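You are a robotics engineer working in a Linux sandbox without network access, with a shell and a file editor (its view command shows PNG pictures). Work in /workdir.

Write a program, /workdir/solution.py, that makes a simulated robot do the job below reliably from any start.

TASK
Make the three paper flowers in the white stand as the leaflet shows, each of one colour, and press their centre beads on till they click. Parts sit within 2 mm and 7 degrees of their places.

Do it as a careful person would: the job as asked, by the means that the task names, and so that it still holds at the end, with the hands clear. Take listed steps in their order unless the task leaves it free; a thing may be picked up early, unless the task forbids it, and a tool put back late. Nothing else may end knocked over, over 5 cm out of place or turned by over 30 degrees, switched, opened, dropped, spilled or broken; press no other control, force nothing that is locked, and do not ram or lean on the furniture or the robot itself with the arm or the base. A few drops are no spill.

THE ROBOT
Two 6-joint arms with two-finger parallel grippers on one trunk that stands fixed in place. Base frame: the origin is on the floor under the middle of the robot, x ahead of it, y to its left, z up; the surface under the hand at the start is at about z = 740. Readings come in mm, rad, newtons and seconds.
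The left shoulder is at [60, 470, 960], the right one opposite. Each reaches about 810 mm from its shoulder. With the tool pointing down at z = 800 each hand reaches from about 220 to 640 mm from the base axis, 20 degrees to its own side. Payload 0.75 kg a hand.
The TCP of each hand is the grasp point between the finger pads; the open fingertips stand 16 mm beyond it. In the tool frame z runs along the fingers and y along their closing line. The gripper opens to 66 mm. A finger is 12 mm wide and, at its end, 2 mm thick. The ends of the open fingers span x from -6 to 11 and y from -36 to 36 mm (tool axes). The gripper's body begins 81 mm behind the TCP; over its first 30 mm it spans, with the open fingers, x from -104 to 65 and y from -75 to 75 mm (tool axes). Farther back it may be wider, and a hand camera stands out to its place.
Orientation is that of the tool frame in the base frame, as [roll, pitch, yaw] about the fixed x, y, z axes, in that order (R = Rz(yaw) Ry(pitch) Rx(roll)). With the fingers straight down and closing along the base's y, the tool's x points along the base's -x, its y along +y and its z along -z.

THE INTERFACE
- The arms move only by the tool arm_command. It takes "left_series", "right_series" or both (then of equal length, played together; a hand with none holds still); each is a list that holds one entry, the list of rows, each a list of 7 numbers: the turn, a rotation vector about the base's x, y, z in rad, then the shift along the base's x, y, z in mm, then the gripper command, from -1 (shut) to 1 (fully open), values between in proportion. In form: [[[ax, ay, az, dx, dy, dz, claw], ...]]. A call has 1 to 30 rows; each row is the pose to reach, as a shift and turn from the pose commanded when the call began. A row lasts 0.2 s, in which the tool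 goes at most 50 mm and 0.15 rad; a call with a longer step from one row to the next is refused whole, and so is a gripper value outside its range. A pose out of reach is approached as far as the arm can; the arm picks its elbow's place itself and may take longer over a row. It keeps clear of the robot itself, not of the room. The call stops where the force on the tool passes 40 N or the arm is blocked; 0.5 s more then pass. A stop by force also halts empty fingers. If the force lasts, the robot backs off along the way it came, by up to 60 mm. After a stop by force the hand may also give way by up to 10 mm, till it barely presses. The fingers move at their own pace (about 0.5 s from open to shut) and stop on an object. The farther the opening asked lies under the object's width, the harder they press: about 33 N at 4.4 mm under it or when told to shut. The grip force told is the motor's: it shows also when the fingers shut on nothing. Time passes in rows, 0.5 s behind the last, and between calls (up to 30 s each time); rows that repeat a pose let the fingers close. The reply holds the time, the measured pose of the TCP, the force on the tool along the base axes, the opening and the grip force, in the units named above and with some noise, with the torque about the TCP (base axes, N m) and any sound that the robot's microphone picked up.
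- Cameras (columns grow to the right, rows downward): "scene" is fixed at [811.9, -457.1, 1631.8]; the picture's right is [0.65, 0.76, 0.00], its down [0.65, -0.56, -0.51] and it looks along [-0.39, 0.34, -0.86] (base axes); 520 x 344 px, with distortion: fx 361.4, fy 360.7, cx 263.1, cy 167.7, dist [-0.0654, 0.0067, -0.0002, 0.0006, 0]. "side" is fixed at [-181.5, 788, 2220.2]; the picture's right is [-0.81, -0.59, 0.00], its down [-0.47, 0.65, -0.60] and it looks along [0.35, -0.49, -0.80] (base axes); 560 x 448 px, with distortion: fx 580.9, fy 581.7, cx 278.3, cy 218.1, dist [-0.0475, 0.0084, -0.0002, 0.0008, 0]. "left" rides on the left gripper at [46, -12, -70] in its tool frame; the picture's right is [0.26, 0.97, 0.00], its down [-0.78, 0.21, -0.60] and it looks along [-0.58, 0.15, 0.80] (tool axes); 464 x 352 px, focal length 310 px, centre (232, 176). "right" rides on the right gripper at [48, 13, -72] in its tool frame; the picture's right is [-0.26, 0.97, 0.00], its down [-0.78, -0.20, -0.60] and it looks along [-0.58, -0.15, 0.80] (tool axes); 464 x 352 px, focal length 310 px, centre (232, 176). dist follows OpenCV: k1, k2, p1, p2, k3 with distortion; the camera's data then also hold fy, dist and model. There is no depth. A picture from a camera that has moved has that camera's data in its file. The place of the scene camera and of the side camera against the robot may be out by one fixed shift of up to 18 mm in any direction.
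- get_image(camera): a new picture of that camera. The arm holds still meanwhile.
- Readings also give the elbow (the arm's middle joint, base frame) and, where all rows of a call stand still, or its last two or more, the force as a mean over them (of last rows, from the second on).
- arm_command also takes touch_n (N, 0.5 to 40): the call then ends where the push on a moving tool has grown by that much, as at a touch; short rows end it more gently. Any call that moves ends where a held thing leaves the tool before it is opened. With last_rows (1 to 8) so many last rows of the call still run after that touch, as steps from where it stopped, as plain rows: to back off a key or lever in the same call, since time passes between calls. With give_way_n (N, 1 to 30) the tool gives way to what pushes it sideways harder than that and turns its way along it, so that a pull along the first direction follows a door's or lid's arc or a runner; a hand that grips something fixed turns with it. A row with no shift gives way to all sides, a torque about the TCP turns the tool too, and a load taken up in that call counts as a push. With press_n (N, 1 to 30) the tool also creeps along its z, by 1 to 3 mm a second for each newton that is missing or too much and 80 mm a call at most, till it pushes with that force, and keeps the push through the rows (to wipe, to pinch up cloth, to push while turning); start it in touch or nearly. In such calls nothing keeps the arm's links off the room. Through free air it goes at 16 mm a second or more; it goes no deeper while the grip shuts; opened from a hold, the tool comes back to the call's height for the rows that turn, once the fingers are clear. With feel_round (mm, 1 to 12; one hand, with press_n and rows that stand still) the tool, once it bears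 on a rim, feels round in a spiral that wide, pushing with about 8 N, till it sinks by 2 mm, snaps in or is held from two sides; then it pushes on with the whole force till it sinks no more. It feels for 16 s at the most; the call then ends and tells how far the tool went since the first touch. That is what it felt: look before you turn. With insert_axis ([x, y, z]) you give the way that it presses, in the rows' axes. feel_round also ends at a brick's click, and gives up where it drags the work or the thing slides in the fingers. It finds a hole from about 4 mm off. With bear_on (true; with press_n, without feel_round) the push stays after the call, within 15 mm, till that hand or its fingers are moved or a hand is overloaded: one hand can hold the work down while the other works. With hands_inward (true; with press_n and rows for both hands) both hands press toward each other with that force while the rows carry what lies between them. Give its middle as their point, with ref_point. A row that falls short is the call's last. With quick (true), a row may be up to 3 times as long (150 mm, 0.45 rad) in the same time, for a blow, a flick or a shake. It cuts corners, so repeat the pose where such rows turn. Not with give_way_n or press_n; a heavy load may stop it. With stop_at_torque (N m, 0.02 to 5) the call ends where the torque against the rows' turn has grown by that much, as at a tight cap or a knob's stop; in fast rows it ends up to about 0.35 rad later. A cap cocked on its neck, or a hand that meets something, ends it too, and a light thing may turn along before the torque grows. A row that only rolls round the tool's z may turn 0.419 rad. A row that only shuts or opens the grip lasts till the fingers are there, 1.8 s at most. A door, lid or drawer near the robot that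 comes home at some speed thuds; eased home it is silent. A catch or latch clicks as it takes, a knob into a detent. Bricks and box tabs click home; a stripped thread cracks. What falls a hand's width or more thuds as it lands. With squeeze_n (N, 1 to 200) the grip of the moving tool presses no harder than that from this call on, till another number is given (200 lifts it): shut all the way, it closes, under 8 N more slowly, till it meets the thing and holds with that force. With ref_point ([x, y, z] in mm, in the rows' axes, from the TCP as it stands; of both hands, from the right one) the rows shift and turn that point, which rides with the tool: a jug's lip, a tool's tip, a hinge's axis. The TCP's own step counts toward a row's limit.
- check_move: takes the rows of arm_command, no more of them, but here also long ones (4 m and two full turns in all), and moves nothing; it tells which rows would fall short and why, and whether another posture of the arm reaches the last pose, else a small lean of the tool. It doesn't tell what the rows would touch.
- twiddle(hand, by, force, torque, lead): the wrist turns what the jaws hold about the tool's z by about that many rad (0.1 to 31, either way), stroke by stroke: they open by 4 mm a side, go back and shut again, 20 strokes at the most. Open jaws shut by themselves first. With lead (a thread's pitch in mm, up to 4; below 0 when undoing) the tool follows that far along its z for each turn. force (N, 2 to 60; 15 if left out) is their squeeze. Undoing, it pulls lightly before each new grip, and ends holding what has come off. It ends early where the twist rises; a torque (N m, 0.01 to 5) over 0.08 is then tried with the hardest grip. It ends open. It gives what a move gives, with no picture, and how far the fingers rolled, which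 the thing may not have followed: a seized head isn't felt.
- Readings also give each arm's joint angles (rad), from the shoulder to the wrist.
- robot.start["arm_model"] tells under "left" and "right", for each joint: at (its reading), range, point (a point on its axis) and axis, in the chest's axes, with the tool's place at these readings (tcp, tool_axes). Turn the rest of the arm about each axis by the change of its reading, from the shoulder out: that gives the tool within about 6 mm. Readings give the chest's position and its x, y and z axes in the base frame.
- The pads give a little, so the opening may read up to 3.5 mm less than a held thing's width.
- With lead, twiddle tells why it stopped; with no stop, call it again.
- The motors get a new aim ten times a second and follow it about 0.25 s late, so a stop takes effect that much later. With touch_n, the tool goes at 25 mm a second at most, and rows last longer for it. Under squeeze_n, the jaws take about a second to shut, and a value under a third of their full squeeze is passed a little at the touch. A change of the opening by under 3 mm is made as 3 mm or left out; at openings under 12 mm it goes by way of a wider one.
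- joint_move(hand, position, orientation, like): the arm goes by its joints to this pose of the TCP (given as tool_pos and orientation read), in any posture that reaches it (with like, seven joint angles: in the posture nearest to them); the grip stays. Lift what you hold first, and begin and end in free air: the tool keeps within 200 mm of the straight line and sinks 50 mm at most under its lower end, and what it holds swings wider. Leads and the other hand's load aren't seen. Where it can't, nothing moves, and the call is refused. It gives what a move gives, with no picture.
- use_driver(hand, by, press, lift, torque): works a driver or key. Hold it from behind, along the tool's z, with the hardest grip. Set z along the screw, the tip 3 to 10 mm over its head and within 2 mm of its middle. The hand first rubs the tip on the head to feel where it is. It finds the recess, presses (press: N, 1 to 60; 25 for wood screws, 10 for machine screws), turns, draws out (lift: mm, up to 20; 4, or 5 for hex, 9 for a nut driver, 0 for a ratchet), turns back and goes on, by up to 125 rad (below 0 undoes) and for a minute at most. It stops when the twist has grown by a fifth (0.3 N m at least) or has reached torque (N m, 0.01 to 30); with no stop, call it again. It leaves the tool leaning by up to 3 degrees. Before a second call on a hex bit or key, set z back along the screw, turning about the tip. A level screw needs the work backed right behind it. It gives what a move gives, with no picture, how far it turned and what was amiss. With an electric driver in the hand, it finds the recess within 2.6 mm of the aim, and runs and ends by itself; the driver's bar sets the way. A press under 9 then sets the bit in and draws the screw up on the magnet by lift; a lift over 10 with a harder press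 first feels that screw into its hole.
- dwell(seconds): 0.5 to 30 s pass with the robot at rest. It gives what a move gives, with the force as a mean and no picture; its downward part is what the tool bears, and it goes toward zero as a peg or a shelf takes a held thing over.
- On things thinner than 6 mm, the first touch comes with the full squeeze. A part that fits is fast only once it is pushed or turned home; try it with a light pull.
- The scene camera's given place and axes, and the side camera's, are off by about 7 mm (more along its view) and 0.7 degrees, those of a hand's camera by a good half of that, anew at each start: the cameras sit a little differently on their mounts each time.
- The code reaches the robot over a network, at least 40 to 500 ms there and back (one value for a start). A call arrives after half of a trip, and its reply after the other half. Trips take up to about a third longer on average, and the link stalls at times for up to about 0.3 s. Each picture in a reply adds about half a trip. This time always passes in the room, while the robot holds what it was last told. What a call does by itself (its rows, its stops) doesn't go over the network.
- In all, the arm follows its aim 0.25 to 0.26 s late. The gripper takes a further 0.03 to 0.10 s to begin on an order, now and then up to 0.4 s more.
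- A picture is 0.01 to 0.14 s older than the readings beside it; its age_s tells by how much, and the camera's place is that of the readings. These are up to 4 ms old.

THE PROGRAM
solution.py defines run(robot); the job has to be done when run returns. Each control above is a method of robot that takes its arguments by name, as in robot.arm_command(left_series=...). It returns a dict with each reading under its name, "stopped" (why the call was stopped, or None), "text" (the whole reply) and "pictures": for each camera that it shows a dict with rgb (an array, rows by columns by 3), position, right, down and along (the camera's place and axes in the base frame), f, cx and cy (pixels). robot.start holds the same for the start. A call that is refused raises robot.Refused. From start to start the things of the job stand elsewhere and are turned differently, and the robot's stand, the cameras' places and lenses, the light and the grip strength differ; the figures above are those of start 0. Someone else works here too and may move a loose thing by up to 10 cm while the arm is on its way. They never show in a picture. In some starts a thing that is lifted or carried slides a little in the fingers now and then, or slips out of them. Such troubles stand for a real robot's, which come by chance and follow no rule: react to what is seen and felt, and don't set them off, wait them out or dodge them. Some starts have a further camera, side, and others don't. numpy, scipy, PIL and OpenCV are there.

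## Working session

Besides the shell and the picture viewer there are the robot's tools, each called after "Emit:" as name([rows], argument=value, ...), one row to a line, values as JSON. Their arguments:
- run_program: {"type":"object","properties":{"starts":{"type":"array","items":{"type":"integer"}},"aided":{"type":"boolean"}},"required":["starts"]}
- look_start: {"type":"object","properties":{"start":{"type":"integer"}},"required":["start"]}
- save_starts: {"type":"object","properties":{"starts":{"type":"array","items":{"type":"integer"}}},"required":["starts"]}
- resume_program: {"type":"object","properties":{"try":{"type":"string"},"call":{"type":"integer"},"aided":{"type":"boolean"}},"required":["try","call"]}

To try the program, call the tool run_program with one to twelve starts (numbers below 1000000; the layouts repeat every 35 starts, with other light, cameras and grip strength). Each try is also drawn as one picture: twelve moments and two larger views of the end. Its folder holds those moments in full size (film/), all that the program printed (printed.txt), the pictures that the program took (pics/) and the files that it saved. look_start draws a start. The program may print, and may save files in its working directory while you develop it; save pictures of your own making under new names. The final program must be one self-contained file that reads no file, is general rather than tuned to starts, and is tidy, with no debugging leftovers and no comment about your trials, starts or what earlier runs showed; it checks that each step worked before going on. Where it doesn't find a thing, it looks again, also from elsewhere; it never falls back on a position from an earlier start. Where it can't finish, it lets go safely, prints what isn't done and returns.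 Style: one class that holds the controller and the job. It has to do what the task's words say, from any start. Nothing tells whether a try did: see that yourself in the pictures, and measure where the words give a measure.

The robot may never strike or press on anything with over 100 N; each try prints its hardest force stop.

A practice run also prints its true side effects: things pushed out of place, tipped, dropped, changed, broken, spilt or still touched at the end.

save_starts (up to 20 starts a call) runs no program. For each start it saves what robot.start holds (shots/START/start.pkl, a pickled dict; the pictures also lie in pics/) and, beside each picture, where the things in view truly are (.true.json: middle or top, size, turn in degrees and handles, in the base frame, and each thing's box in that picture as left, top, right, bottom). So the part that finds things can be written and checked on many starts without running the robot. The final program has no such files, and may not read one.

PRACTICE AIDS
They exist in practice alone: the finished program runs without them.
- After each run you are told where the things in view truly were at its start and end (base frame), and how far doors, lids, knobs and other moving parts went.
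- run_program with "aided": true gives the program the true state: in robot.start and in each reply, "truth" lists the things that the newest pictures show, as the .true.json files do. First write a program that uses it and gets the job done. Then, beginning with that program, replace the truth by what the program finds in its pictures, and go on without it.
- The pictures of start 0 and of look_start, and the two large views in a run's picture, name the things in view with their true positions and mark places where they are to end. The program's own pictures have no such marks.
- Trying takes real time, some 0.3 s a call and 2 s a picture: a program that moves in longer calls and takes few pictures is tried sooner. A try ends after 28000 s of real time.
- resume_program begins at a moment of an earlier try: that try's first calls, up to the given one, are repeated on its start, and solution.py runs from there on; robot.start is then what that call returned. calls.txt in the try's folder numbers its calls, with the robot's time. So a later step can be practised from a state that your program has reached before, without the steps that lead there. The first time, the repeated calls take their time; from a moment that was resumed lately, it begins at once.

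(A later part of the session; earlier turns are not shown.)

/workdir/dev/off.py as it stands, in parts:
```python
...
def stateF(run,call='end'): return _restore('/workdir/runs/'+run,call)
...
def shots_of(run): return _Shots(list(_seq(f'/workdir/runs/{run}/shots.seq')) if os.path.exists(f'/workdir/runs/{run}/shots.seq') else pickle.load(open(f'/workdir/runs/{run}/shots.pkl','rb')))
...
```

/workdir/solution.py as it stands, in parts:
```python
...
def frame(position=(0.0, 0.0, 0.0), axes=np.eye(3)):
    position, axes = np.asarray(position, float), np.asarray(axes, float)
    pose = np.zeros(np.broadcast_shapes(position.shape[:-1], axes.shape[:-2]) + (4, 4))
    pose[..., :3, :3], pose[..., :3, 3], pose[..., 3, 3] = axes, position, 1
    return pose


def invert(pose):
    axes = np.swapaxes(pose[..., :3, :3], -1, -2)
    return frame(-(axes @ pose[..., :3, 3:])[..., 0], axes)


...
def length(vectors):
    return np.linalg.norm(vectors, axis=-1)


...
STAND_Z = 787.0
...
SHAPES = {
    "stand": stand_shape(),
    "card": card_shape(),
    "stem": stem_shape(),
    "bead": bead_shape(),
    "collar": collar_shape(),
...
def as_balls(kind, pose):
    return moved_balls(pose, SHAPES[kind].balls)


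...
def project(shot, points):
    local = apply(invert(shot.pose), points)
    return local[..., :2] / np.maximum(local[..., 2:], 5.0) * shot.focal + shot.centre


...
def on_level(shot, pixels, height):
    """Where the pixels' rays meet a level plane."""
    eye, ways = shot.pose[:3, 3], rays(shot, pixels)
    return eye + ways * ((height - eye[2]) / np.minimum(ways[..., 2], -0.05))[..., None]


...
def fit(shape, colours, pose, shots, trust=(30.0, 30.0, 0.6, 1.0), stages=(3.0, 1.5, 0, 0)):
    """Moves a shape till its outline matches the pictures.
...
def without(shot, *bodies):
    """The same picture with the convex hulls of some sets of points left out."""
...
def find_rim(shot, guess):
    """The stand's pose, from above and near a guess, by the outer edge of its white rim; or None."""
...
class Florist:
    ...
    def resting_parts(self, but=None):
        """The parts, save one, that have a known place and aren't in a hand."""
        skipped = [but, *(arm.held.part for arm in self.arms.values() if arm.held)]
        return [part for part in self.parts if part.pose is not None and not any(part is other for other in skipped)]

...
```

View /workdir/runs/038_start209/film.png

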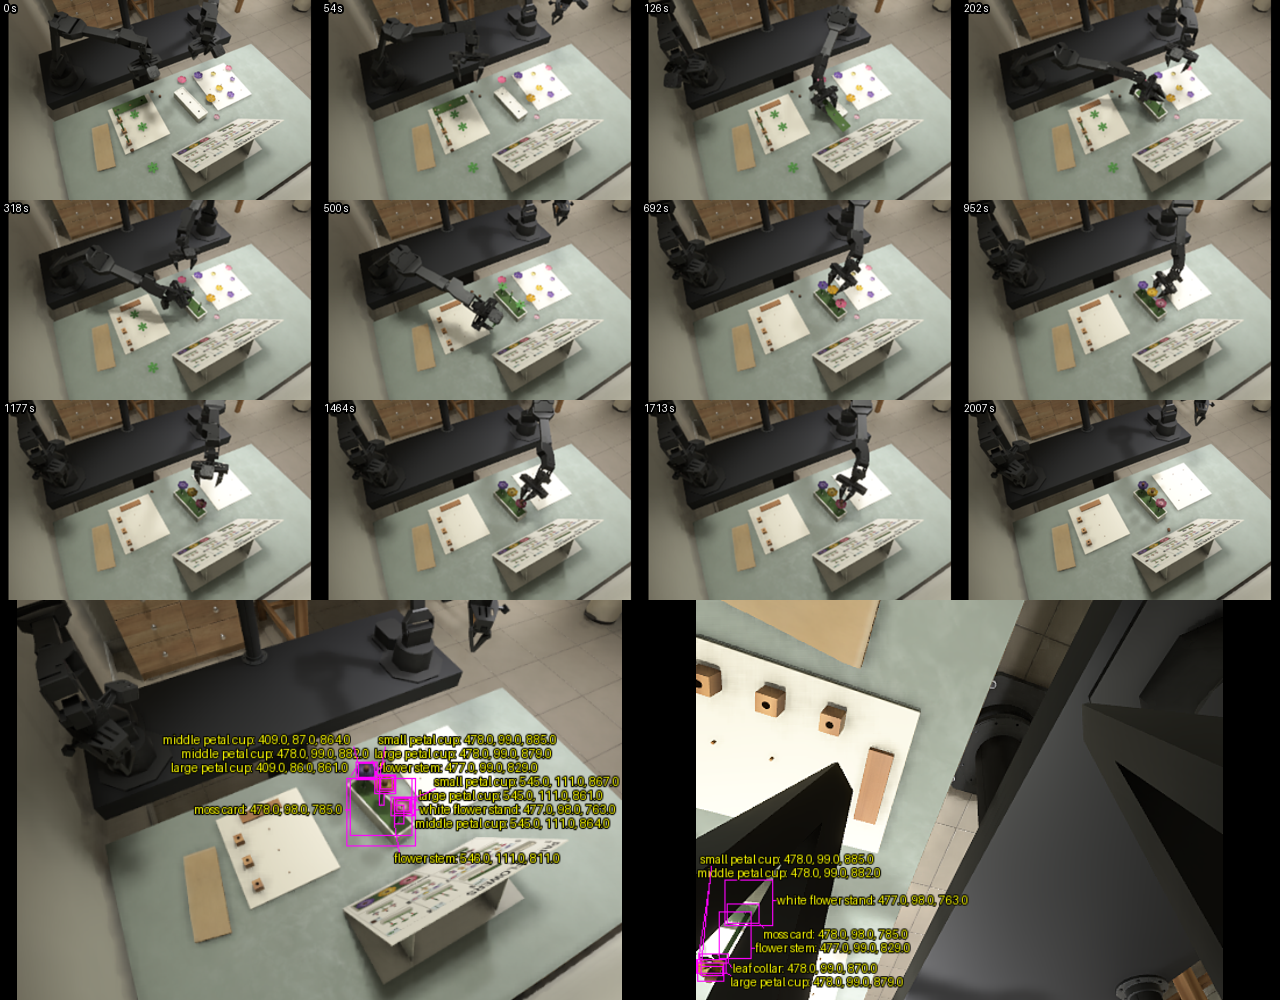

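View /workdir/runs/038_start215/film.png

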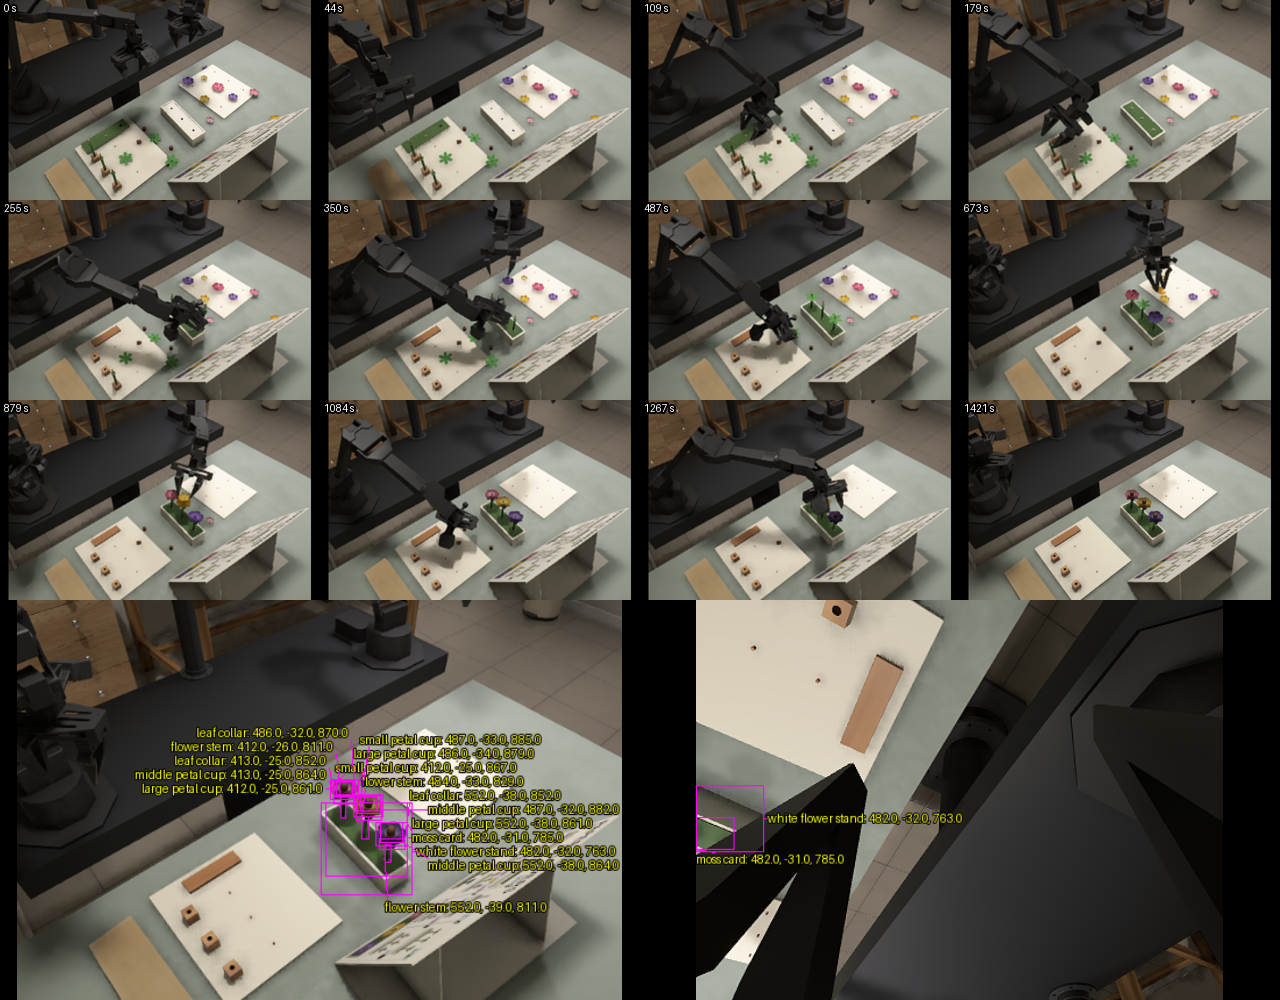

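```bash
cd /workdir; cat > dev/judge.py <<'EOF'
import re,sys,numpy as np
def judge(name,line):
    T=[(n.strip(),np.array([float(x),float(y),float(z)]),float(a)) for n,x,y,z,a in re.findall(r'([a-z ]+) middle \[([-\d.]+), ([-\d.]+), ([-\d.]+)\], turned ([-\d.]+)',line)]
    s,a=T[0][1],T[0][2]; u=np.array([np.cos(np.radians(a)),np.sin(np.radians(a))]); out={}; spin=0
    for n,p,t in T[2:]:
        k=int(round((p[:2]-s[:2])@u/70)); d=np.linalg.norm(p[:2]-s[:2]-70*k*u); out.setdefault(k,[]).append((n[-12:],round(d,1)))
        if 'stem' not in n: spin=max(spin,abs((t-a-(30 if 'collar' in n or 'middle' in n else 0)+30)%60-30))
    print(name,'card %.1f'%np.linalg.norm(T[1][1][:2]-s[:2]),'spin',spin,{k:('stem %.1f'%[d for n,d in v if 'stem' in n][0],'head mean %.1f max %.1f'%(np.mean([d for n,d in v if 'stem' not in n]),max(d for n,d in v))) for k,v in sorted(out.items())})
for l in open(sys.argv[1]):
    if l.strip(): judge(l[:3],l[4:])
EOF
cat > /tmp/c.txt <<'EOF'
204 white flower stand middle [462.0, -20.0, 763.0], turned -98.0 degrees; moss card middle [463.0, -21.0, 785.0], turned 82.0 degrees; flower stem middle [462.0, -19.0, 829.0], turned -23.0 degrees; leaf collar middle [462.0, -20.0, 870.0], turned -128.0 degrees; large petal cup middle [471.0, 49.0, 861.0], turned 142.0 degrees; middle petal cup middle [472.0, 50.0, 864.0], turned -8.0 degrees; small petal cup middle [471.0, 49.0, 867.0], turned 142.0 degrees; flower stem middle [452.0, -89.0, 811.0], turned -37.0 degrees; leaf collar middle [452.0, -89.0, 852.0], turned -128.0 degrees; large petal cup middle [462.0, -20.0, 879.0], turned -97.0 degrees; middle petal cup middle [462.0, -19.0, 882.0], turned -128.0 degrees; small petal cup middle [462.0, -20.0, 885.0], turned 82.0 degrees; flower stem middle [472.0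, 50.0, 811.0], turned 7.0 degrees; leaf collar middle [471.0, 50.0, 852.0], turned 172.0 degrees; large petal cup middle [452.0, -89.0, 861.0], turned 82.0 degrees; middle petal cup middle [452.0, -89.0, 864.0], turned -128.0 degrees
211 white flower stand middle [429.0, 79.0, 763.0], turned -89.0 degrees; moss card middle [429.0, 80.0, 785.0], turned 91.0 degrees; flower stem middle [429.0, 79.0, 829.0], turned 1.0 degrees; leaf collar middle [430.0, 78.0, 870.0], turned -58.0 degrees; large petal cup middle [430.0, 152.0, 861.0], turned 150.0 degrees; middle petal cup middle [431.0, 151.0, 864.0], turned -119.0 degrees; small petal cup middle [430.0, 152.0, 867.0], turned 31.0 degrees; flower stem middle [431.0, 9.0, 811.0], turned -13.0 degrees; leaf collar middle [431.0, 10.0, 852.0], turned -119.0 degrees; large petal cup middle [430.0, 79.0, 879.0], turned -89.0 degrees; middle petal cup middle [430.0, 79.0, 882.0], turned -118.0 degrees; small petal cup middle [429.0, 79.0, 885.0], turned 31.0 degrees; flower stem middle [429.0, 150.0, 811.0], turned 17.0 degrees; leaf collar middle [430.0, 151.0, 852.0], turned 121.0 degrees; large petal cup middle [431.0, 9.0, 861.0], turned 91.0 degrees; middle petal cup middle [431.0, 10.0, 864.0], turned -179.0 degrees
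EOF
python3 dev/judge.py /tmp/c.txt; grep -n "def close_views" -A16 src/*.py; grep -n "def locate_stand" -A32 src/*.py;  grep -n "def views_of" -A28 src/*.py; grep -n "def move_stand" -A14 src/*.py; grep -n "def find_rim" -A40 src/c2_find.py; grep -n "def find_bloom" -A16 src/c2_find.py;  grep -n "def on_pin" -A8 src/*.py; grep -n "PATIENCE" src/d_head.py; tail -22 runs/038_start215/calls.txt | cut -c1-100; ls runs/038_start215/pics | tail -14
```

```text
204 card 1.4 spin 1.0 {-1: ('stem 0.7', 'head mean 0.8 max 1.0'), 0: ('stem 1.0', 'head mean 0.2 max 1.0'), 1: ('stem 0.4', 'head mean 0.4 max 0.4')}
211 card 1.0 spin 1.0 {-1: ('stem 1.6', 'head mean 3.5 max 3.8'), 0: ('stem 0.0', 'head mean 0.8 max 1.4'), 1: ('stem 0.8', 'head mean 1.1 max 1.3')}
src/g_stock.py:199:    def close_views(self, point):
src/g_stock.py-200-        """Pictures of a point from above; the first is from where an empty hand stands, if that is just over it."""
src/g_stock.py-201-        for side, arm in self.arms.items():
src/g_stock.py-202-            if not arm.held and length(apply(self.tool_pose(side), FINGERTIPS) - point - 30 * UP) < 45:
src/g_stock.py-203-                yield self.look(side)
src/g_stock.py-204-        yield from self.views_of(point, 130)
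src/g_stock.py-205-
src/g_stock.py-206-    def searches(self, spot):
src/g_stock.py-207-        """Ever wider rounds of pictures: of a spot, if one is given, and then of the whole table."""
src/g_stock.py-208-        if spot is not None:
src/g_stock.py-209-            yield list(self.views_of(spot, 280, 3))
src/g_stock.py-210-        offset = self.new_offset()
src/g_stock.py-211-        for side in SIDES if spot is None or spot[1] > 0 else SIDES[::-1]:
src/g_stock.py-212-            if not self.arms[side].held:
src/g_stock.py-213-                yield self.look_round(side, offset)
src/g_stock.py-214-
src/g_stock.py-215-    def examine(self, part, spot, doubt):
src/g_stock.py:263:    def locate_stand(self):
src/g_stock.py-264-        """Finds the stand again, near where it was; returns whether it has moved."""
src/g_stock.py-265-        middle = self.stand.pose[:3, 3]
src/g_stock.py-266-        shots = [without(shot, easel_body(self.easel)) for x in (-PITCH, PITCH)
src/g_stock.py-267-                 for shot in self.views_of(apply(self.stand.pose, [x, 0, 0]), 330)]
src/g_stock.py-268-        near = length(GRID - middle[:2]) < 130
src/g_stock.py-269-        pose = find_dressed_stand(shots, near) if self.parts[0].placed else find_bare_stand(shots, near)
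src/g_stock.py-270-        if pose is None:
src/g_stock.py-271-            raise RuntimeError("the stand isn't seen")
src/g_stock.py-272-        before = apply(self.stand.pose, SHAPES["stand"].points)
src/g_stock.py-273-        self.move_stand(pose)
src/g_stock.py-274-        for shot in shots:
src/g_stock.py-275-            rim = find_rim(without(shot, *(as_balls(part.kind, part.pose)[:, :3] for part in self.resting_parts()
src/g_stock.py-276-                                           if part.kind != "card")), self.stand.pose)
src/g_stock.py-277-            if rim is not None:
src/g_stock.py-278-                self.move_stand(frame(on_level(shot, project(shot, rim[:3, 3]), STAND_Z), rim[:3, :3]))
src/g_stock.py-279-                break
src/g_stock.py-280-        for flower in self.flowers:
src/g_stock.py-281-            flower.lean = np.zeros(3)
src/g_stock.py-282-        print('stand', _p(self.stand.pose), rim is not None)  # DEBUG
src/g_stock.py-283-        return length(apply(self.stand.pose, SHAPES["stand"].points) - before).max() > 4
src/g_stock.py:175:    def views_of(self, points, distance, count=2):
src/g_stock.py-176-        """Pictures of some points from different directions, taken one by one, by an empty hand if it gets there.
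src/g_stock.py-177-
src/g_stock.py-178-        Where neither hand gets so close, they are taken from farther off.
src/g_stock.py-179-        """
src/g_stock.py-180-        points = np.atleast_2d(points)
src/g_stock.py-181-        target = points.mean(0)
src/g_stock.py-182-        sides = sorted(SIDES, key=lambda side: length(target - SHOULDER[side]) + 120 * self.arms[side].parked
src/g_stock.py-183-                       + 900 * bool(self.arms[side].held))
src/g_stock.py-184-        ways = np.zeros((0, 3))
src/g_stock.py-185-        for farther, side in product((1.0, 1.45, 2.1), sides):
src/g_stock.py-186-            arm = self.arms[side]
src/g_stock.py-187-            if len(ways) >= count:
src/g_stock.py-188-                return
src/g_stock.py-189-            poses, costs = self.viewpoints(side, points, farther * distance, DOWNWARD, self.obstacles())
src/g_stock.py-190-            for pose in poses[np.argsort(costs)]:
src/g_stock.py-191-                way = unit(apply(pose, arm.model.mount[:3, 3]) - target)
src/g_stock.py-192-                if len(ways) < count and (length(ways - way) > 0.35).all():
src/g_stock.py-193-                    if not arm.held:
src/g_stock.py-194-                        self.set_opening(side, OPEN)
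src/g_stock.py-195-                    self.travel(side, pose)
src/g_stock.py-196-                    ways = np.r_[ways, [way]]
src/g_stock.py-197-                    yield self.past_load(self.look(side))
src/g_stock.py-198-
src/g_stock.py-199-    def close_views(self, point):
src/g_stock.py-200-        """Pictures of a point from above; the first is from where an empty hand stands, if that is just over it."""
src/g_stock.py-201-        for side, arm in self.arms.items():
src/g_stock.py-202-            if not arm.held and length(apply(self.tool_pose(side), FINGERTIPS) - point - 30 * UP) < 45:
src/g_stock.py-203-                yield self.look(side)
src/g_stock.py:255:    def move_stand(self, pose):
src/g_stock.py-256-        """Notes the stand's pose, turned like the one known before, for it and for all that it holds."""
src/g_stock.py-257-        pose = pose @ frame(axes=rotation(2, np.pi * (pose[:3, 0] @ self.stand.pose[:3, 0] < 0)))
src/g_stock.py-258-        for part in self.parts:
src/g_stock.py-259-            if part.placed:
src/g_stock.py-260-                part.pose = pose @ invert(self.stand.pose) @ part.pose
src/g_stock.py-261-        self.stand.pose, self.stand.sure = pose, True
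src/g_stock.py-262-
src/g_stock.py-263-    def locate_stand(self):
src/g_stock.py-264-        """Finds the stand again, near where it was; returns whether it has moved."""
src/g_stock.py-265-        middle = self.stand.pose[:3, 3]
src/g_stock.py-266-        shots = [without(shot, easel_body(self.easel)) for x in (-PITCH, PITCH)
src/g_stock.py-267-                 for shot in self.views_of(apply(self.stand.pose, [x, 0, 0]), 330)]
src/g_stock.py-268-        near = length(GRID - middle[:2]) < 130
src/g_stock.py-269-        pose = find_dressed_stand(shots, near) if self.parts[0].placed else find_bare_stand(shots, near)
465:def find_rim(shot, guess):
466-    """The stand's pose, from above and near a guess, by the outer edge of its white rim; or None."""
467-    points = np.r_[box_corners(np.linspace(-96, 96, 33), (-34, 34), [0]), box_corners((-105, 105), np.linspace(-26, 26, 12), [0])]
468-    outward = np.sign(points) * (np.abs(points) > (100, 30, 0))
469-
470-    def strength(inner, outer):
471-        way = unit(outer - inner)
472-        rim = np.minimum(logs_at(shot, inner).mean(-1), logs_at(shot, inner - 2.5 * way).mean(-1) + 0.1)
473-        return 1.5 * (rim - logs_at(shot, outer).mean(-1)) * in_clear(shot, outer + way) * in_clear(shot, inner - 3 * way)
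474-
475-    pose, found, x = fit_edges(shot, lambda pose: (apply(pose, points), outward @ pose[:3, :3].T), strength,
476-                               lambda x: shifted(guess, x[:3]) @ frame(axes=rotation(2, x[3])), (9, 9, 4, 0.1), (16, 8, 3, 2))
477-    sides = found[:66].reshape(-1, 2).sum(0)
478-    print('rim', sides.round(1), found[66:].sum().round(1))  # DEBUG
479-    return pose if sides.min() > 5 and found[66:].sum() > 3 and abs(x[2]) < 10 else None
480-
481-
482-# Bands of a stem's outline as seen from above it: heights, radius, and angles from its right side toward the eye.
483-STEM_OUTLINE = np.concatenate([box_corners(*band) for band in (
484-    (np.linspace(3, 62, 16), [3.5], (0, np.pi)), ([0.4], [3.45], np.linspace(0.12, 0.88, 9) * np.pi),
485-    ([SHOULDER_Z], [6.92], np.linspace(-0.25, 1.25, 32) * np.pi), (np.linspace(105, 124, 10), [2.48], (0, np.pi)),
486-    ([STEM - 0.7], [2.48], np.linspace(1.15, 1.85, 10) * np.pi))])
487-
488-
489-def find_held_stem(shot, guess):
490-    """The pose of a stem that stands in the fingers, near a guess, or None. Its foot may be behind a finger."""
491-    heights, radii, angles = STEM_OUTLINE.T[..., None]
492-    along = guess[:3, 2]
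493-    side = unit(np.cross(shot.tool[:3, 1], along))
494-    axes = np.stack([side, np.cross(along, side), along], 1)
495-    pinch = guess[:3, 3] + along * ((apply(shot.tool, FINGERTIPS - 8 * UP) - guess[:3, 3]) @ along)
496-
497-    def moved(x):
498-        swing = turn(axes[:, :2] @ x[3:])
499-        return frame(pinch + axes @ x[:3] + swing @ (guess[:3, 3] - pinch), swing @ guess[:3, :3])
500-
501-    def outline(pose):
502-        right = unit(np.cross(pose[:3, 2], shot.pose[:3, 3] - pose[:3, 3]))
503-        outward = np.cos(angles) * right + np.sin(angles) * np.cross(right, pose[:3, 2])
504-        return pose[:3, 3] + heights * pose[:3, 2] + radii * outward, outward
505-
427:def find_bloom(shot, colour, seat):
428-    """The pose of a flower's large cup, near its seat, by the flower's outline; or None."""
429-    view = without(shot, apply(seat, rings((8.5, 9), (8.5, 28))))
430-    pose, miss = fit(SHAPES["large"], [colour], seat, [view], (4, 12, 0.03, 0.2), (5, 2.5, 0, 0))
431-    print('bloom', colour, (pose - seat)[:3, 3].round(1), 'spin %.1f' % np.degrees(turn_between(seat, pose)[2]), 'miss %.2f' % miss)  # DEBUG
432-    return pose if miss < 0.25 else None
433-
434-
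435-def fit_edges(shot, outline, strength, moved, doubts, reaches, start=0.0):
436-    """Moves an outline onto the strongest edges near it, round by round, each with its reach in pixels.
437-
438-    outline(pose) gives points and their outward ways; strength(inner, outer) rates the edge between points;
439-    moved(x) gives the pose for some offsets, which are expected to stay within their doubts.
440-    Returns the pose, how well each point found its edge (0 to 1), and the offsets.
441-    """
442-    x = np.zeros(len(doubts)) + start
443-    for reach in reaches:
src/h_plan.py:177:    def on_pin(self, kind, flower):
src/h_plan.py-178-        """Where a part lies on a flower's stem as that leans."""
src/h_plan.py-179-        return shifted(self.seat(kind, flower), flower.lean * STACK[kind][0] / STEM)
src/h_plan.py-180-
src/h_plan.py-181-    def laid(self, kind, flower):
src/h_plan.py-182-        """The part that has been put in a place, or None."""
src/h_plan.py-183-        return next((part for part in self.parts if part.kind == kind and part.placed is (flower or self.stand)), None)
src/h_plan.py-184-
src/h_plan.py-185-    def laid_under(self, kind, flower):
52:        self.steps = [Record(kind=kind, flower=flower, patience=PATIENCE) for kind, flower in leaflet]
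786 1384.0 s arm_command
787 1387.7 s arm_command
788 1388.7 s arm_command
789 1389.8 s arm_command
790 1393.5 s arm_command
791 1397.1 s arm_command
792 1398.4 s arm_command
793 1399.4 s arm_command
794 1400.5 s arm_command
795 1401.6 s arm_command
796 1402.7 s arm_command
797 1404.3 s arm_command
798 1405.8 s arm_command
799 1407.5 s arm_command
800 1407.6 s get_image
801 1410.9 s arm_command
802 1411.0 s get_image
803 1413.9 s arm_command
804 1414.1 s get_image
805 1416.7 s arm_command
806 1416.8 s get_image
807 1421.0 s arm_command
833_right.json
833_right.png
839_right.json
839_right.png
841_right.json
841_right.png
858_right.json
858_right.png
860_right.json
860_right.png
862_right.json
862_right.png
864_right.json
864_right.png
```

```bash
cd /workdir; cat dev/off.py | head -60; cat runs/038_start215/pics/$(ls runs/038_start215/pics | grep json | tail -1)
```

```text
import sys,glob,pickle,time,json,os
os.environ['OMP_NUM_THREADS']='1'; os.environ['OPENBLAS_NUM_THREADS']='1'
_f='/tmp/all%d.py'%os.getuid(); _s=''.join(open(f).read() for f in sorted(glob.glob('/workdir/src/[a-y]*.py'))+['/workdir/dev/rec.py']); open(_f,'w').write(_s); exec(compile(_s,_f,'exec'))
sys.path.insert(0,'/workdir/dev'); from mont import mont; from plot import plot; from lay import layout
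np.set_printoptions(precision=2,suppress=True,linewidth=220); cv2.setNumThreads(1)
def bgr(shot,g=0.8): return (np.clip(shot.image*0.85,0,1)**g*255).astype(np.uint8)[...,::-1].copy()
def outline(im,shot,shape,pose,col=(0,0,255),s=1):
    a=render(shot,shape,pose,(0,0,464,352),0.5); a=cv2.resize(a,None,fx=s,fy=s,interpolation=cv2.INTER_LINEAR)
    c,_=cv2.findContours((a>.5).astype(np.uint8),cv2.RETR_LIST,cv2.CHAIN_APPROX_NONE); cv2.drawContours(im,c,-1,col,1)
def loadF(st,path=None):
    F=Florist.__new__(Florist); F.__dict__=pickle.load(open(path or f'/tmp/F{st}.pkl','rb')); return F
def stateF(run,call='end'): return _restore('/workdir/runs/'+run,call)
class _Shots:
    def __init__(s,S): s.S=S
    def __len__(s): return len(s.S)
    def __getitem__(s,i):
        x=Record(**vars(s.S[i])); x.masks={}
        if x.image.ndim<3: x.image=(cv2.imdecode(x.image,1)/x.white).astype(np.float32); x.clear=np.unpackbits(x.clear).reshape(352,464)>0
        else: x.image=x.image.astype(np.float32)
        return x
def shots_of(run): return _Shots(list(_seq(f'/workdir/runs/{run}/shots.seq')) if os.path.exists(f'/workdir/runs/{run}/shots.seq') else pickle.load(open(f'/workdir/runs/{run}/shots.pkl','rb')))
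def log_of(run): return pickle.load(open(f'/workdir/runs/{run}/log.pkl','rb'))
def rectify(s,T,xr,yr,k=8,gamma=0.8):
    xs=np.arange(*xr,1/k); ys=np.arange(*yr,1/k); P=np.dstack([*np.meshgrid(xs,ys),np.zeros((len(ys),len(xs)))])
    px=project(s,apply(T,P)).astype(np.float32); return cv2.remap(bgr(s,gamma),px[...,0],px[...,1],cv2.INTER_CUBIC)
def newF(st):
    """the state after the survey of one of the recorded starts, in the present form"""
    G=loadF(st,f'/workdir/states/G{st}.pkl'); F=Florist(Record(start=pickle.load(open(f'/workdir/shots/{st}/start.pkl','rb'))))
    F.overview=G.overview
    for h,a in F.arms.items():
        for k in ('mount','white','aim','grip','synced','parked','errors','model','joints','opening'): setattr(a,k,getattr(G.arms[h],k))
        a.shot=[s for s in F.overview if s.side==h][-1]
    F.reply=G.reply; F.rounds=1; F.find_furniture(); F.stand.pose=G.stand.pose; F.stand.sure=True
    if F.stand.pose[1,0]<0: F.stand.pose=F.stand.pose@frame(axes=rotation(2,np.pi))
    F.spot_parts(F.parts,F.overview); F.robot=None
    return F

def modern(F):
    F.bead=None; [(p.__dict__.setdefault('shaded',False),p.__dict__.setdefault('pried',False),p.__dict__.setdefault('twists',0)) for p in F.parts]; F.cardboard=grow(blur(votes(F.overview,"wood",TABLE_Z),8)>0.45,5); F.furnish()
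    F.__dict__.pop('laid',None)
    for p in F.parts: p.placed=p.placed or None; p.clicked=False; p.miss=0.0; p.misses=0
    F.steps=[Record(kind=k,flower=f,patience=PATIENCE) for k,f in [("card",None),*((k,f) for k in STACK for f in F.flowers)]]
    return F
def loadS(st):
    F=loadF(st,f'/workdir/states/S{st}.pkl')
    for x in F.overview+[a.shot for a in F.arms.values()]: x.image=x.image.astype(np.float32)
    modern(F); F.plain=plainness(F.overview,F.cardboard)
    return F
def old(F):
    F.bead=None; [(p.__dict__.setdefault('shaded',False),p.__dict__.setdefault('pried',False),p.__dict__.setdefault('twists',0)) for p in F.parts]; F.cardboard=grow(blur(votes(F.overview,"wood",TABLE_Z),8)>0.45,5); F.furnish(); return F
{"position": [480.3, -47.1, 1021.6], "right": [0.0217, -0.99, -0.1393], "down": [-0.9864, -0.0439, 0.1579], "along": [-0.1624, 0.1339, -0.9776], "f": 310.3, "cx": 232.0, "cy": 176.0, "age_s": 0.03}
```

```bash
cd /workdir; grep -n "^PATIENCE" solution.py; cat > /tmp/t.py <<'EOF'
import sys
exec(open('/workdir/dev/off.py').read())
import io,contextlib
for st in sys.argv[1:]:
    run='037_start'+st
    try:
        F=stateF(run); S=shots_of(run)
    except Exception as e: print(st,e); continue
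    n=len(S)
    for i in range(n-3,n):
        shot=S[i]
        with contextlib.redirect_stdout(io.StringIO()):
            fl=min(F.flowers,key=lambda f:length(project(shot,F.seat('bead',f)[:3,3])-[232,150]))
            seat=F.seat('bead',fl)
            pose,miss=fit(SHAPES["bead"],["brown"],seat,[shot],(5,1e-3,1e-4,1e-4),(8,4,2,0,0))
            rim=find_rim(without(shot,*(as_balls(p.kind,p.pose)[:,:3] for p in F.resting_parts() if p.kind!='card')),F.stand.pose)
        lean=(pose-seat)[:2,3]; rel=None
        if rim is not None:
            st2=frame(on_level(shot,project(shot,rim[:3,3]),STAND_Z),rim[:3,:3]); rel=(pose-st2@invert(F.stand.pose)@seat)[:2,3]
        print(st,fl.colour,'miss %.2f'%miss,'abs',lean.round(1),'rel',None if rel is None else rel.round(1),'z',None if rim is None else rim[2,3].round(1),flush=True)
EOF
(timeout 50 python3 /tmp/t.py 192 194 195 196 > /tmp/o1 2>&1 &  timeout 50 python3 /tmp/t.py 198 200 201 202 > /tmp/o2 2>&1; wait); cat /tmp/o1 /tmp/o2
```

```text
494:PATIENCE = 16
192 pink miss 0.05 abs [ 0.1 -0.5] rel [0.9 0.5] z 789.2
192 purple miss 0.09 abs [-0. -0.] rel None z None
192 yellow miss 0.07 abs [ 0.2 -0.1] rel None z None
194 pink miss 0.12 abs [-0.6  0.6] rel None z None
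194 purple miss 0.18 abs [-0.2  0.5] rel [ 1.  -0.3] z 789.6
194 yellow miss 0.06 abs [-0.8  0.7] rel None z None
195 pink miss 0.06 abs [ 0.2 -0.6] rel None z None
195 purple miss 0.14 abs [-0.  -0.4] rel None z None
195 yellow miss 0.05 abs [ 0.2 -0.5] rel None z None
196 pink miss 0.13 abs [-0.7  1.5] rel None z None
196 purple miss 0.17 abs [-0.8  0.5] rel None z None
196 yellow miss 0.11 abs [-0.8  0.9] rel None z None
198 yellow miss 0.16 abs [-1.8 -0.8] rel None z None
198 pink miss 0.27 abs [-0.8 -1.5] rel [ 1.5 -0.7] z 794.1
198 yellow miss 0.04 abs [-2.4 -1.3] rel None z None
200 pink miss 0.13 abs [-0.9  0.8] rel None z None
200 purple miss 0.17 abs [-0.7  0.7] rel [ 1.4 -0.1] z 790.3
200 yellow miss 0.09 abs [-0.7  0.6] rel None z None
201 pink miss 0.07 abs [-0.3 -0.2] rel [ 0.5 -0.2] z 789.8
201 purple miss 0.19 abs [-0.9  0.5] rel None z None
201 yellow miss 0.09 abs [-0.6  0.1] rel None z None
202 pink miss 0.06 abs [-1.1  0.1] rel None z None
202 purple miss 0.11 abs [-1.1  0.2] rel None z None
202 yellow miss 0.04 abs [-1.2 -0.1] rel None z None
```

```bash
cd /workdir; python3 - <<'EOF'
import cv2,glob,numpy as np,re
d='runs/038_start209/'
calls=[l.split() for l in open(d+'calls.txt')]
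pics=sorted(glob.glob(d+'pics/*.png'),key=lambda f:int(re.findall(r'/(\d+)_',f)[-1]))
pics=[p for p in pics if not p.split('/')[-1].startswith('000')]
gi=[(int(c[0]),float(c[1])) for c in calls if c[-1]=='get_image']
print(len(pics),len(gi))
sel=[(p,t) for p,(c,t) in zip(pics,gi) if 1335<t<1375 or 1450<t<1486 or 1605<t<1640 or 1715<t<1750]
ims=[]
for p,t in sel[:20]:
    im=cv2.imread(p); im=cv2.resize(im[60:320,100:380],None,fx=1.1,fy=1.1); cv2.putText(im,'%d'%t,(5,18),0,.6,(0,0,255),2); ims.append(im)
while len(ims)%5: ims.append(ims[0]*0)
cv2.imwrite('/tmp/m.png',np.vstack([np.hstack(ims[i:i+5]) for i in range(0,len(ims),5)]))
EOF
```

```text
227 227
```

View /tmp/m.png

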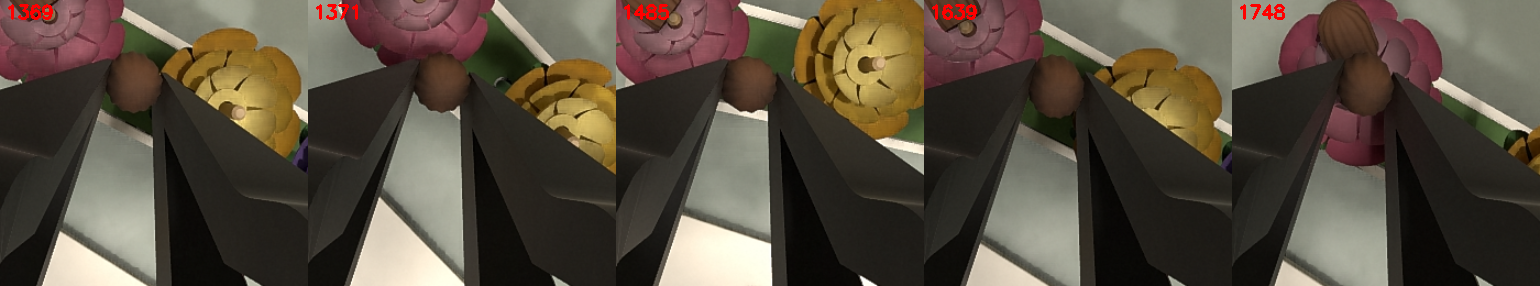

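```bash
cd /workdir; grep -n "def easiest" -A14 src/*.py | cut -d- -f3-; grep -n "def obstacles_round" -A8 src/*.py | cut -d- -f3-; grep -n "def all_round" -A8 src/*.py| cut -d- -f3-; sed -n 1,52p src/d_head.py; grep -n '"bead"\|"small"\|^STACK\|^FLOWERS\|^UNCLICKED\|^FINGERTIPS\|^TIP\|^FAIR_MISS\|^ASLANT\|^STEM' src/a_geometry.py src/b_shapes.py src/c*.py | cut -c1-230; sed -n 46,90p dev/fake.py | cut -c1-280; cat dev/fakes.sh; grep -n "def locate(" -A22 src/g_stock.py | cut -d- -f2-
```

```text
src/h_plan.py:22:    def easiest(self, stages, costs, opening, obstacles):
        """The hand, and which of some choices with their costs, to go through stages that each have a pose for each choice."""
        totals = []
        for side, arm in self.arms.items():
            joints = self.joints_for(side, stages[0])
            totals.append(sum(self.pose_costs(side, poses, opening, obstacles, 30, 0.5) for poses in stages) + costs
                          + 0.1 * length(joints - arm.joints) + 0.5 * np.abs(joints[:, 3]) + 1.5 * arm.parked)
        if np.min(totals) == np.inf:
            raise RuntimeError("neither hand gets to the spot")
        hand, best = np.unravel_index(np.argmin(totals), np.shape(totals))
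        return SIDES[hand], best

    def obstacles_round(self, pose):
        """The obstacles save the flower that a pose lies on."""
        obstacles = self.obstacles()
src/h_plan.py:34:    def obstacles_round(self, pose):
        """The obstacles save the flower that a pose lies on."""
        obstacles = self.obstacles()
        return obstacles[length(obstacles[:, :2] - pose[:2, 3]) > SHAPES["large"].radius + 4]

    def take_costs(self, part, pose, slack=0.0, keep=None, later=False):
        """The costs of picking a part up from a pose, now or later when the flowers stand, by hand, grasp and turn."""
        table, obstacles = GRASPS[part.kind], self.obstacles(but=part)
        if later:
src/a_geometry.py:114:def all_round(*tilts):
    """Tool axes that lean every way at each of some tilts (degrees), and the tilt of each (rad)."""
    each = np.radians(np.repeat(tilts, 24))
    return leaning(np.tile(np.arange(24) * np.pi / 12, len(tilts)), each), each


def looks_down(poses):
    """Whether the hand's camera sees the things between the fingers from above."""
    return poses[..., 2, :3] @ [-0.6, 0.0, 0.8] < -0.55

# ---------------------------------------------------------------- the job

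# How far joint offsets, link lengths, base place, base tilt, camera place and camera turn may be off.
ARM_ERRORS = np.array([.015, .015, .015, .06, .04, .06, 3, 3, 4, 4, 4, .006, .006, .5, .5, .5, .004, .004, .004])
FINGERTIPS = np.array([3.6, 0.0, 16.0])
# The corner of the shut fingertips that is lowest when the tool leans.
CORNER = np.array([-1.4, 0.0, TIP])
# Where each hand looks at the whole table from: x, y, z, the lean's azimuth off the radial one, its tilt (degrees).
OVERVIEW = {
    "left": ((480, 385, 1105, 15, 35), (405, 200, 1020, 20, 40), (490, 260, 980, 30, 50), (335, -80, 975, 35, 50),
             (290, 105, 1000, 110, 50), (330, 330, 960, 175, 15), (300, 425, 1075, 160, 15),
             (465, 385, 1030, -170, 20), (480, 315, 1020, -160, 20), (445, 155, 990, -140, 15)),
    "right": ((470, -415, 1065, -20, 30), (550, -410, 1035, -15, 45), (545, -235, 1010, -25, 50),
              (385, -85, 980, -20, 50), (310, 110, 1035, -50, 50), (440, -115, 1080, -75, 30),
              (530, -300, 990, -110, 35), (370, -50, 985, -145, 5), (480, -240, 985, 200, 5), (300, -205, 1050, 150, 20)),
}
# The tool's tilts (degrees), with their costs, at which its camera looks down on a thing, or at it from the side.
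DOWNWARD = {28: 0, 20: 0.05, 36: 0.05, 44: 0.25, 52: 0.5, 60: 0.9, 5: 0.5}
SIDEWAYS = {-23: 0, -13: 0.3, -31: 0.3, 76: 0, 67: 0.3}


class Florist:
    """Controls both arms and does the job. A step that goes wrong raises RuntimeError and is tried again."""

    def __init__(self, robot):
        self.robot = robot
        self.arms = {}
        for side in SIDES:
            picture = robot.start["pictures"][side]
            axes = Rotation.from_matrix(np.transpose([picture[name] for name in ("right", "down", "along")]))
            tool = forward(side, read_joints(robot.start, side))
            self.arms[side] = Record(mount=invert(tool) @ frame(picture["position"], axes.as_matrix()),
                                     white=white_of([picture["rgb"]]), aim=tool, grip=1.0, bias=np.zeros(6),
                                     roughness=np.ones(6), synced=False, parked=False, held=None, shot=None)
            self.set_errors(side, np.zeros(len(ARM_ERRORS)), [])
        self.bead = None
        self.take_readings(robot.start)
        self.overview = []
        self.rounds = 0
        self.troubled = False
        self.boards, self.blocks, self.easel, self.plain, self.cardboard = [], [], None, None, None
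        self.fixtures = np.zeros((0, 4))
        self.stand = Record(kind="stand", pose=None, sure=False)
        self.flowers = [Record(colour=colour, x=x, depth=depth, lean=np.zeros(3)) for colour, x, depth in FLOWERS]
        stock = [("card", "green"), *[("stem", "green")] * 3, *[("collar", "green")] * 3,
                 *((kind, colour) for colour in COLOURS for kind in CUPS), *[("bead", "brown")] * 3]
        self.parts = [Record(kind=kind, colour=colour, pose=None, last=None, miss=0.0, sure=False, misses=0,
                             shaded=False, pried=False, twists=0, placed=None, clicked=False)
                      for kind, colour in stock]
        leaflet = [("card", None), *((kind, flower) for kind in STACK for flower in self.flowers)]
        self.steps = [Record(kind=kind, flower=flower, patience=PATIENCE) for kind, flower in leaflet]
src/b_shapes.py:15:STEM = 126.0
src/b_shapes.py:107:    "bead": bead_shape(),
src/b_shapes.py:111:    "small": cup_shape(15.5, 12, 2.45, 2.34, 1.0, 0.58, 3.51, 0.47),
src/b_shapes.py:113:CUPS = ("large", "middle", "small")
src/b_shapes.py:153:TIP = 18.5
src/b_shapes.py:244:    "bead": grasp_table(15, 30, 15, 24,
src/b_shapes.py:259:PLAY = {"collar": 12, "large": 10, "middle": 4, "small": 3.5, "bead": 4.5}
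src/b_shapes.py:264:    for kind, height, depth in (("collar", 7.3, 6), ("large", 12, 6), ("middle", 12, 3.5), ("small", 11, 3))}
src/b_shapes.py:268:STACK = {"stem": (0.0, 0.0, 0.0), "collar": (100.0, SIXTH / 2, 3.0), "large": (107.8, 0.0, 4.0),
src/b_shapes.py:269:         "middle": (110.8, SIXTH / 2, 7.0), "small": (113.8, 0.0, 7.5), "bead": (116.8, 0.0, 3.2)}
src/b_shapes.py:271:FLOWERS = (("pink", PITCH, 39.0), ("purple", -PITCH, 39.0), ("yellow", 0.0, 21.0))
src/b_shapes.py:272:ROUND = ("stem", "bead")
src/b_shapes.py:273:NAMES = {"card": "card", "stem": "stem", "collar": "collar", "bead": "bead", **{kind: kind + " cup" for kind in CUPS}}
src/b_shapes.py:287:ASLANT = 3.6
src/b_shapes.py:289:UNCLICKED = 1.3
src/b_shapes.py:295:FAIR_MISS = {"card": 0.15, "stem": 0.3, "bead": 0.25, "collar": 0.18, **dict.fromkeys(CUPS, 0.15)}
src/b_shapes.py:319:        if part.kind != "bead":
src/c2_find.py:162:    if kind == "bead":
src/c2_find.py:217:            if kind == "stem" or (close and kind != "bead"):
src/c2_find.py:483:STEM_OUTLINE = np.concatenate([box_corners(*band) for band in (
                        return ''
        s.q[h]=q; return text
    def joint_move(s,hand,position,orientation,like): s.step(hand,frame(position,Rotation.from_euler('xyz',orientation).as_matrix()),True); s.t+=2; return s.rep()
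    def arm_command(s,**k):
        text=''
        for h in SIDES:
            if h+'_series' not in k: continue
            a=s.aim[h]; rows=k[h+'_series'][0]; assert 1<=len(rows)<=30
            for r in rows:
                T=frame(a[:3,3]+r[3:6],turn(r[:3])@a[:3,:3]); assert length((T-s.aim[h])[:3,3])<50 and length(turn_between(T,s.aim[h]))<.15,(length((T-s.aim[h])[:3,3]),length(turn_between(T,s.aim[h])))
                far=length((T-s.aim[h])[:3,3])>30; text+=s.step(h,T); w=(r[6]+1)*33; s.t+=.2; tool=s.tool(h)
                if s.held[h] and w>0: s.drop(h)
                if w==0 and not s.held[h] and s.w[h]>0:
                    for p in s.parts:
                        if (not p.placed or p.kind=='bead') and length(as_balls(p.kind,p.pose)[:,:3]-apply(tool,[3.6,0,11])).min()<(12 if p.kind in ROUND else 14): s.held[h]=(p,invert(tool)@p.pose)
                s.w[h]=GRASPS[s.held[h][0].kind].width-1 if s.held[h] else w
                B=np.concatenate([as_balls(p.kind,p.pose) for p in s.parts if not(s.held[h] and s.held[h][0] is p) and not(p.kind=='bead' and p.placed and not s.held[h])]+[s.F.fixtures,as_balls('stand',s.stand)]); B=B[length(B[:,:3]-tool[:3,3])<250]
                if len(B):
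                    gap=(hand_gap(apply(invert(tool),B[:,:3]),max(s.w[h],w))-B[:,3]); 
                    if gap.min()<-2.5: print('   FAKE touch %.1f at'%gap.min(),B[np.argmin(gap)],_p(tool))
                if far and s.rng.random()<s.rate:
                    if s.held[h]: s.drop(h,True); s.w[h]=0; s.aim[h]=forward(h,s.q[h]); return s.rep('the held thing left the tool')
                    p=s.parts[s.rng.integers(19)]; d=s.rng.normal(size=3)*45*[1,1,0]
                    if not p.placed and p.kind not in('card','stem') and on_grid(s.F.plain,(p.pose[:3,3]+d)[None])[0]>SHAPES[p.kind].radius and s.F.floor_under(p.pose[:3,3]+d)==s.F.floor_under(p.pose[:3,3]): p.pose=shifted(p.pose,d); print('   FAKE moved',p.kind,p.colour,d)
        s.t+=.8; return s.rep(None,text)
    def get_image(s,camera):
        h=camera; tool=s.tool(h); shot=Record(pose=tool@s.F.arms[h].model.mount,focal=310.,centre=np.array([231.5,175.5]),image=np.zeros((352,464,3))); im=np.full((352,464,3),.62,np.float32)
        def draw(shape,pose,rgb):
            if apply(invert(shot.pose),apply(pose,shape.hull if hasattr(shape,'hull') else shape.points))[:,2].max()<20: return
            box=window(shot,apply(pose,shape.points),3)
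            if min(box[2]-box[0],box[3]-box[1])<3: return
            a=render(shot,shape,pose,box,.6)[...,None]; c=crop(im,box); c[:]=c*(1-a)+a*rgb
        draw(SHAPES['stand'],s.stand,(.95,.95,.95))
        for x in (-70,0,70): draw(SINK,s.stand@frame([x,0,-3]),(.8,.8,.8)); draw(HOLE,s.stand@frame([x,0,-3]),(.15,.15,.15))
        for b in s.F.blocks: draw(make_shape([b]),frame(),(.8,.63,.45))
        L=[(apply(p.pose,SHAPES[p.kind].centre)[2]+{"small":2,"bead":40}.get(p.kind,0),SHAPES[p.kind],p.pose,RGB[p.colour]) for p in s.parts]+[(apply(p.pose,[0,0,150])[2],PIN,p.pose,(.9,.78,.58)) for p in s.parts if p.kind=='stem']
        for z,sh,pose,c in sorted(L,key=lambda l:l[0]):
            if hasattr(sh,'hub') and z>830 and sh is not SHAPES['card']: draw(make_shape([rings((.62*sh.radius,3),(.62*sh.radius,3.1))]),pose,np.multiply(c,.3))
            draw(sh,pose,np.multiply(c,{28.:.72,21.5:.86}.get(getattr(sh,'radius',0),1)))
        draw(finger_shape(s.w[h]),tool,(.1,.1,.1)); s.t+=.3
        if s.held[h] and s.held[h][0].kind=='stem': draw(make_shape([rings((6,98),(7,100))]),s.held[h][0].pose,RGB['green']); draw(PIN,s.held[h][0].pose,(.9,.78,.58))
        return {'pictures':{h:dict(rgb=np.clip(im*s.F.arms[h].white+s.rng.normal(size=im.shape)*1.5,0,255).astype(np.uint8),f=310.,cx=232,cy=176)},'text':''}
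st=int(sys.argv[1]); F=loadF(st,f'/workdir/states/S{st}.pkl'); [setattr(x,'image',x.image.astype(np.float32)) for x in F.overview+[a.shot for a in F.arms.values()]]; modern(F); F.note_shade(); K=Fake(F,int(sys.argv[2]),float(sys.argv[3])); F.robot=_Rec(K); F.take_readings(K.start
d=f'/workdir/runs/fake{st}'; os.makedirs(d,exist_ok=True); os.chdir(d); _work(F); print('placed',sum(p.placed for p in K.parts))
#!/bin/bash
cd /workdir
printf "%s\n" "$@" | xargs -P2 -I{} sh -c 'timeout 900 python3 dev/fake.py {} ${SEED:-1} ${RATE:-0} >/tmp/fk{}.txt 2>&1; echo "{}: $(grep -h -E "^(Trouble|Traceback|[A-Za-z]*Error|The three|calls)" runs/fake{}/trace.txt | sed "s/Trouble: //;s/ pics.*clock/ t/;s/\.[0-9]* real.*//" | uniq -c | sed "s/^ *1 //;s/^ *//" | tr "\n" " " | cut -c1-300) $(grep -c "FAKE touch" runs/fake{}/trace.txt) touches"'
232:    def locate(self, part):
        """Finds a loose part: from close by where it was last, else from farther off, else on the whole table."""
        centre = SHAPES[part.kind].centre
        last = part.last if part.pose is None else apply(part.pose, centre)
        before, part.pose, part.sure, part.last = part.pose, None, False, last
        if before is not None:
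            there = self.examine(part, last, 0.0) and length(apply(part.pose, centre) - last) < 15
            move = None if there else self.track_board(last)
            if move is not None:
                part.pose, part.sure = move @ before, False
            if part.pose is not None:
                return
        for shots in self.searches(last):
            self.spot_parts([part], shots)
            spots = [] if part.pose is None else [apply(part.pose, centre)]
            part.pose, part.sure = None, False
            spots += [spot for spot in self.patches(part, shots) if all(length(spot - other) > 40 for other in spots)]
            if any(self.examine(part, spot, 0.35 * (part.kind in ("collar", *CUPS) and not on_grid(self.cardboard, spot[None])[0]))
                   for spot in spots):
                return
        part.last = None
        raise RuntimeError(f"a {part.colour} {NAMES[part.kind]} isn't seen")
```

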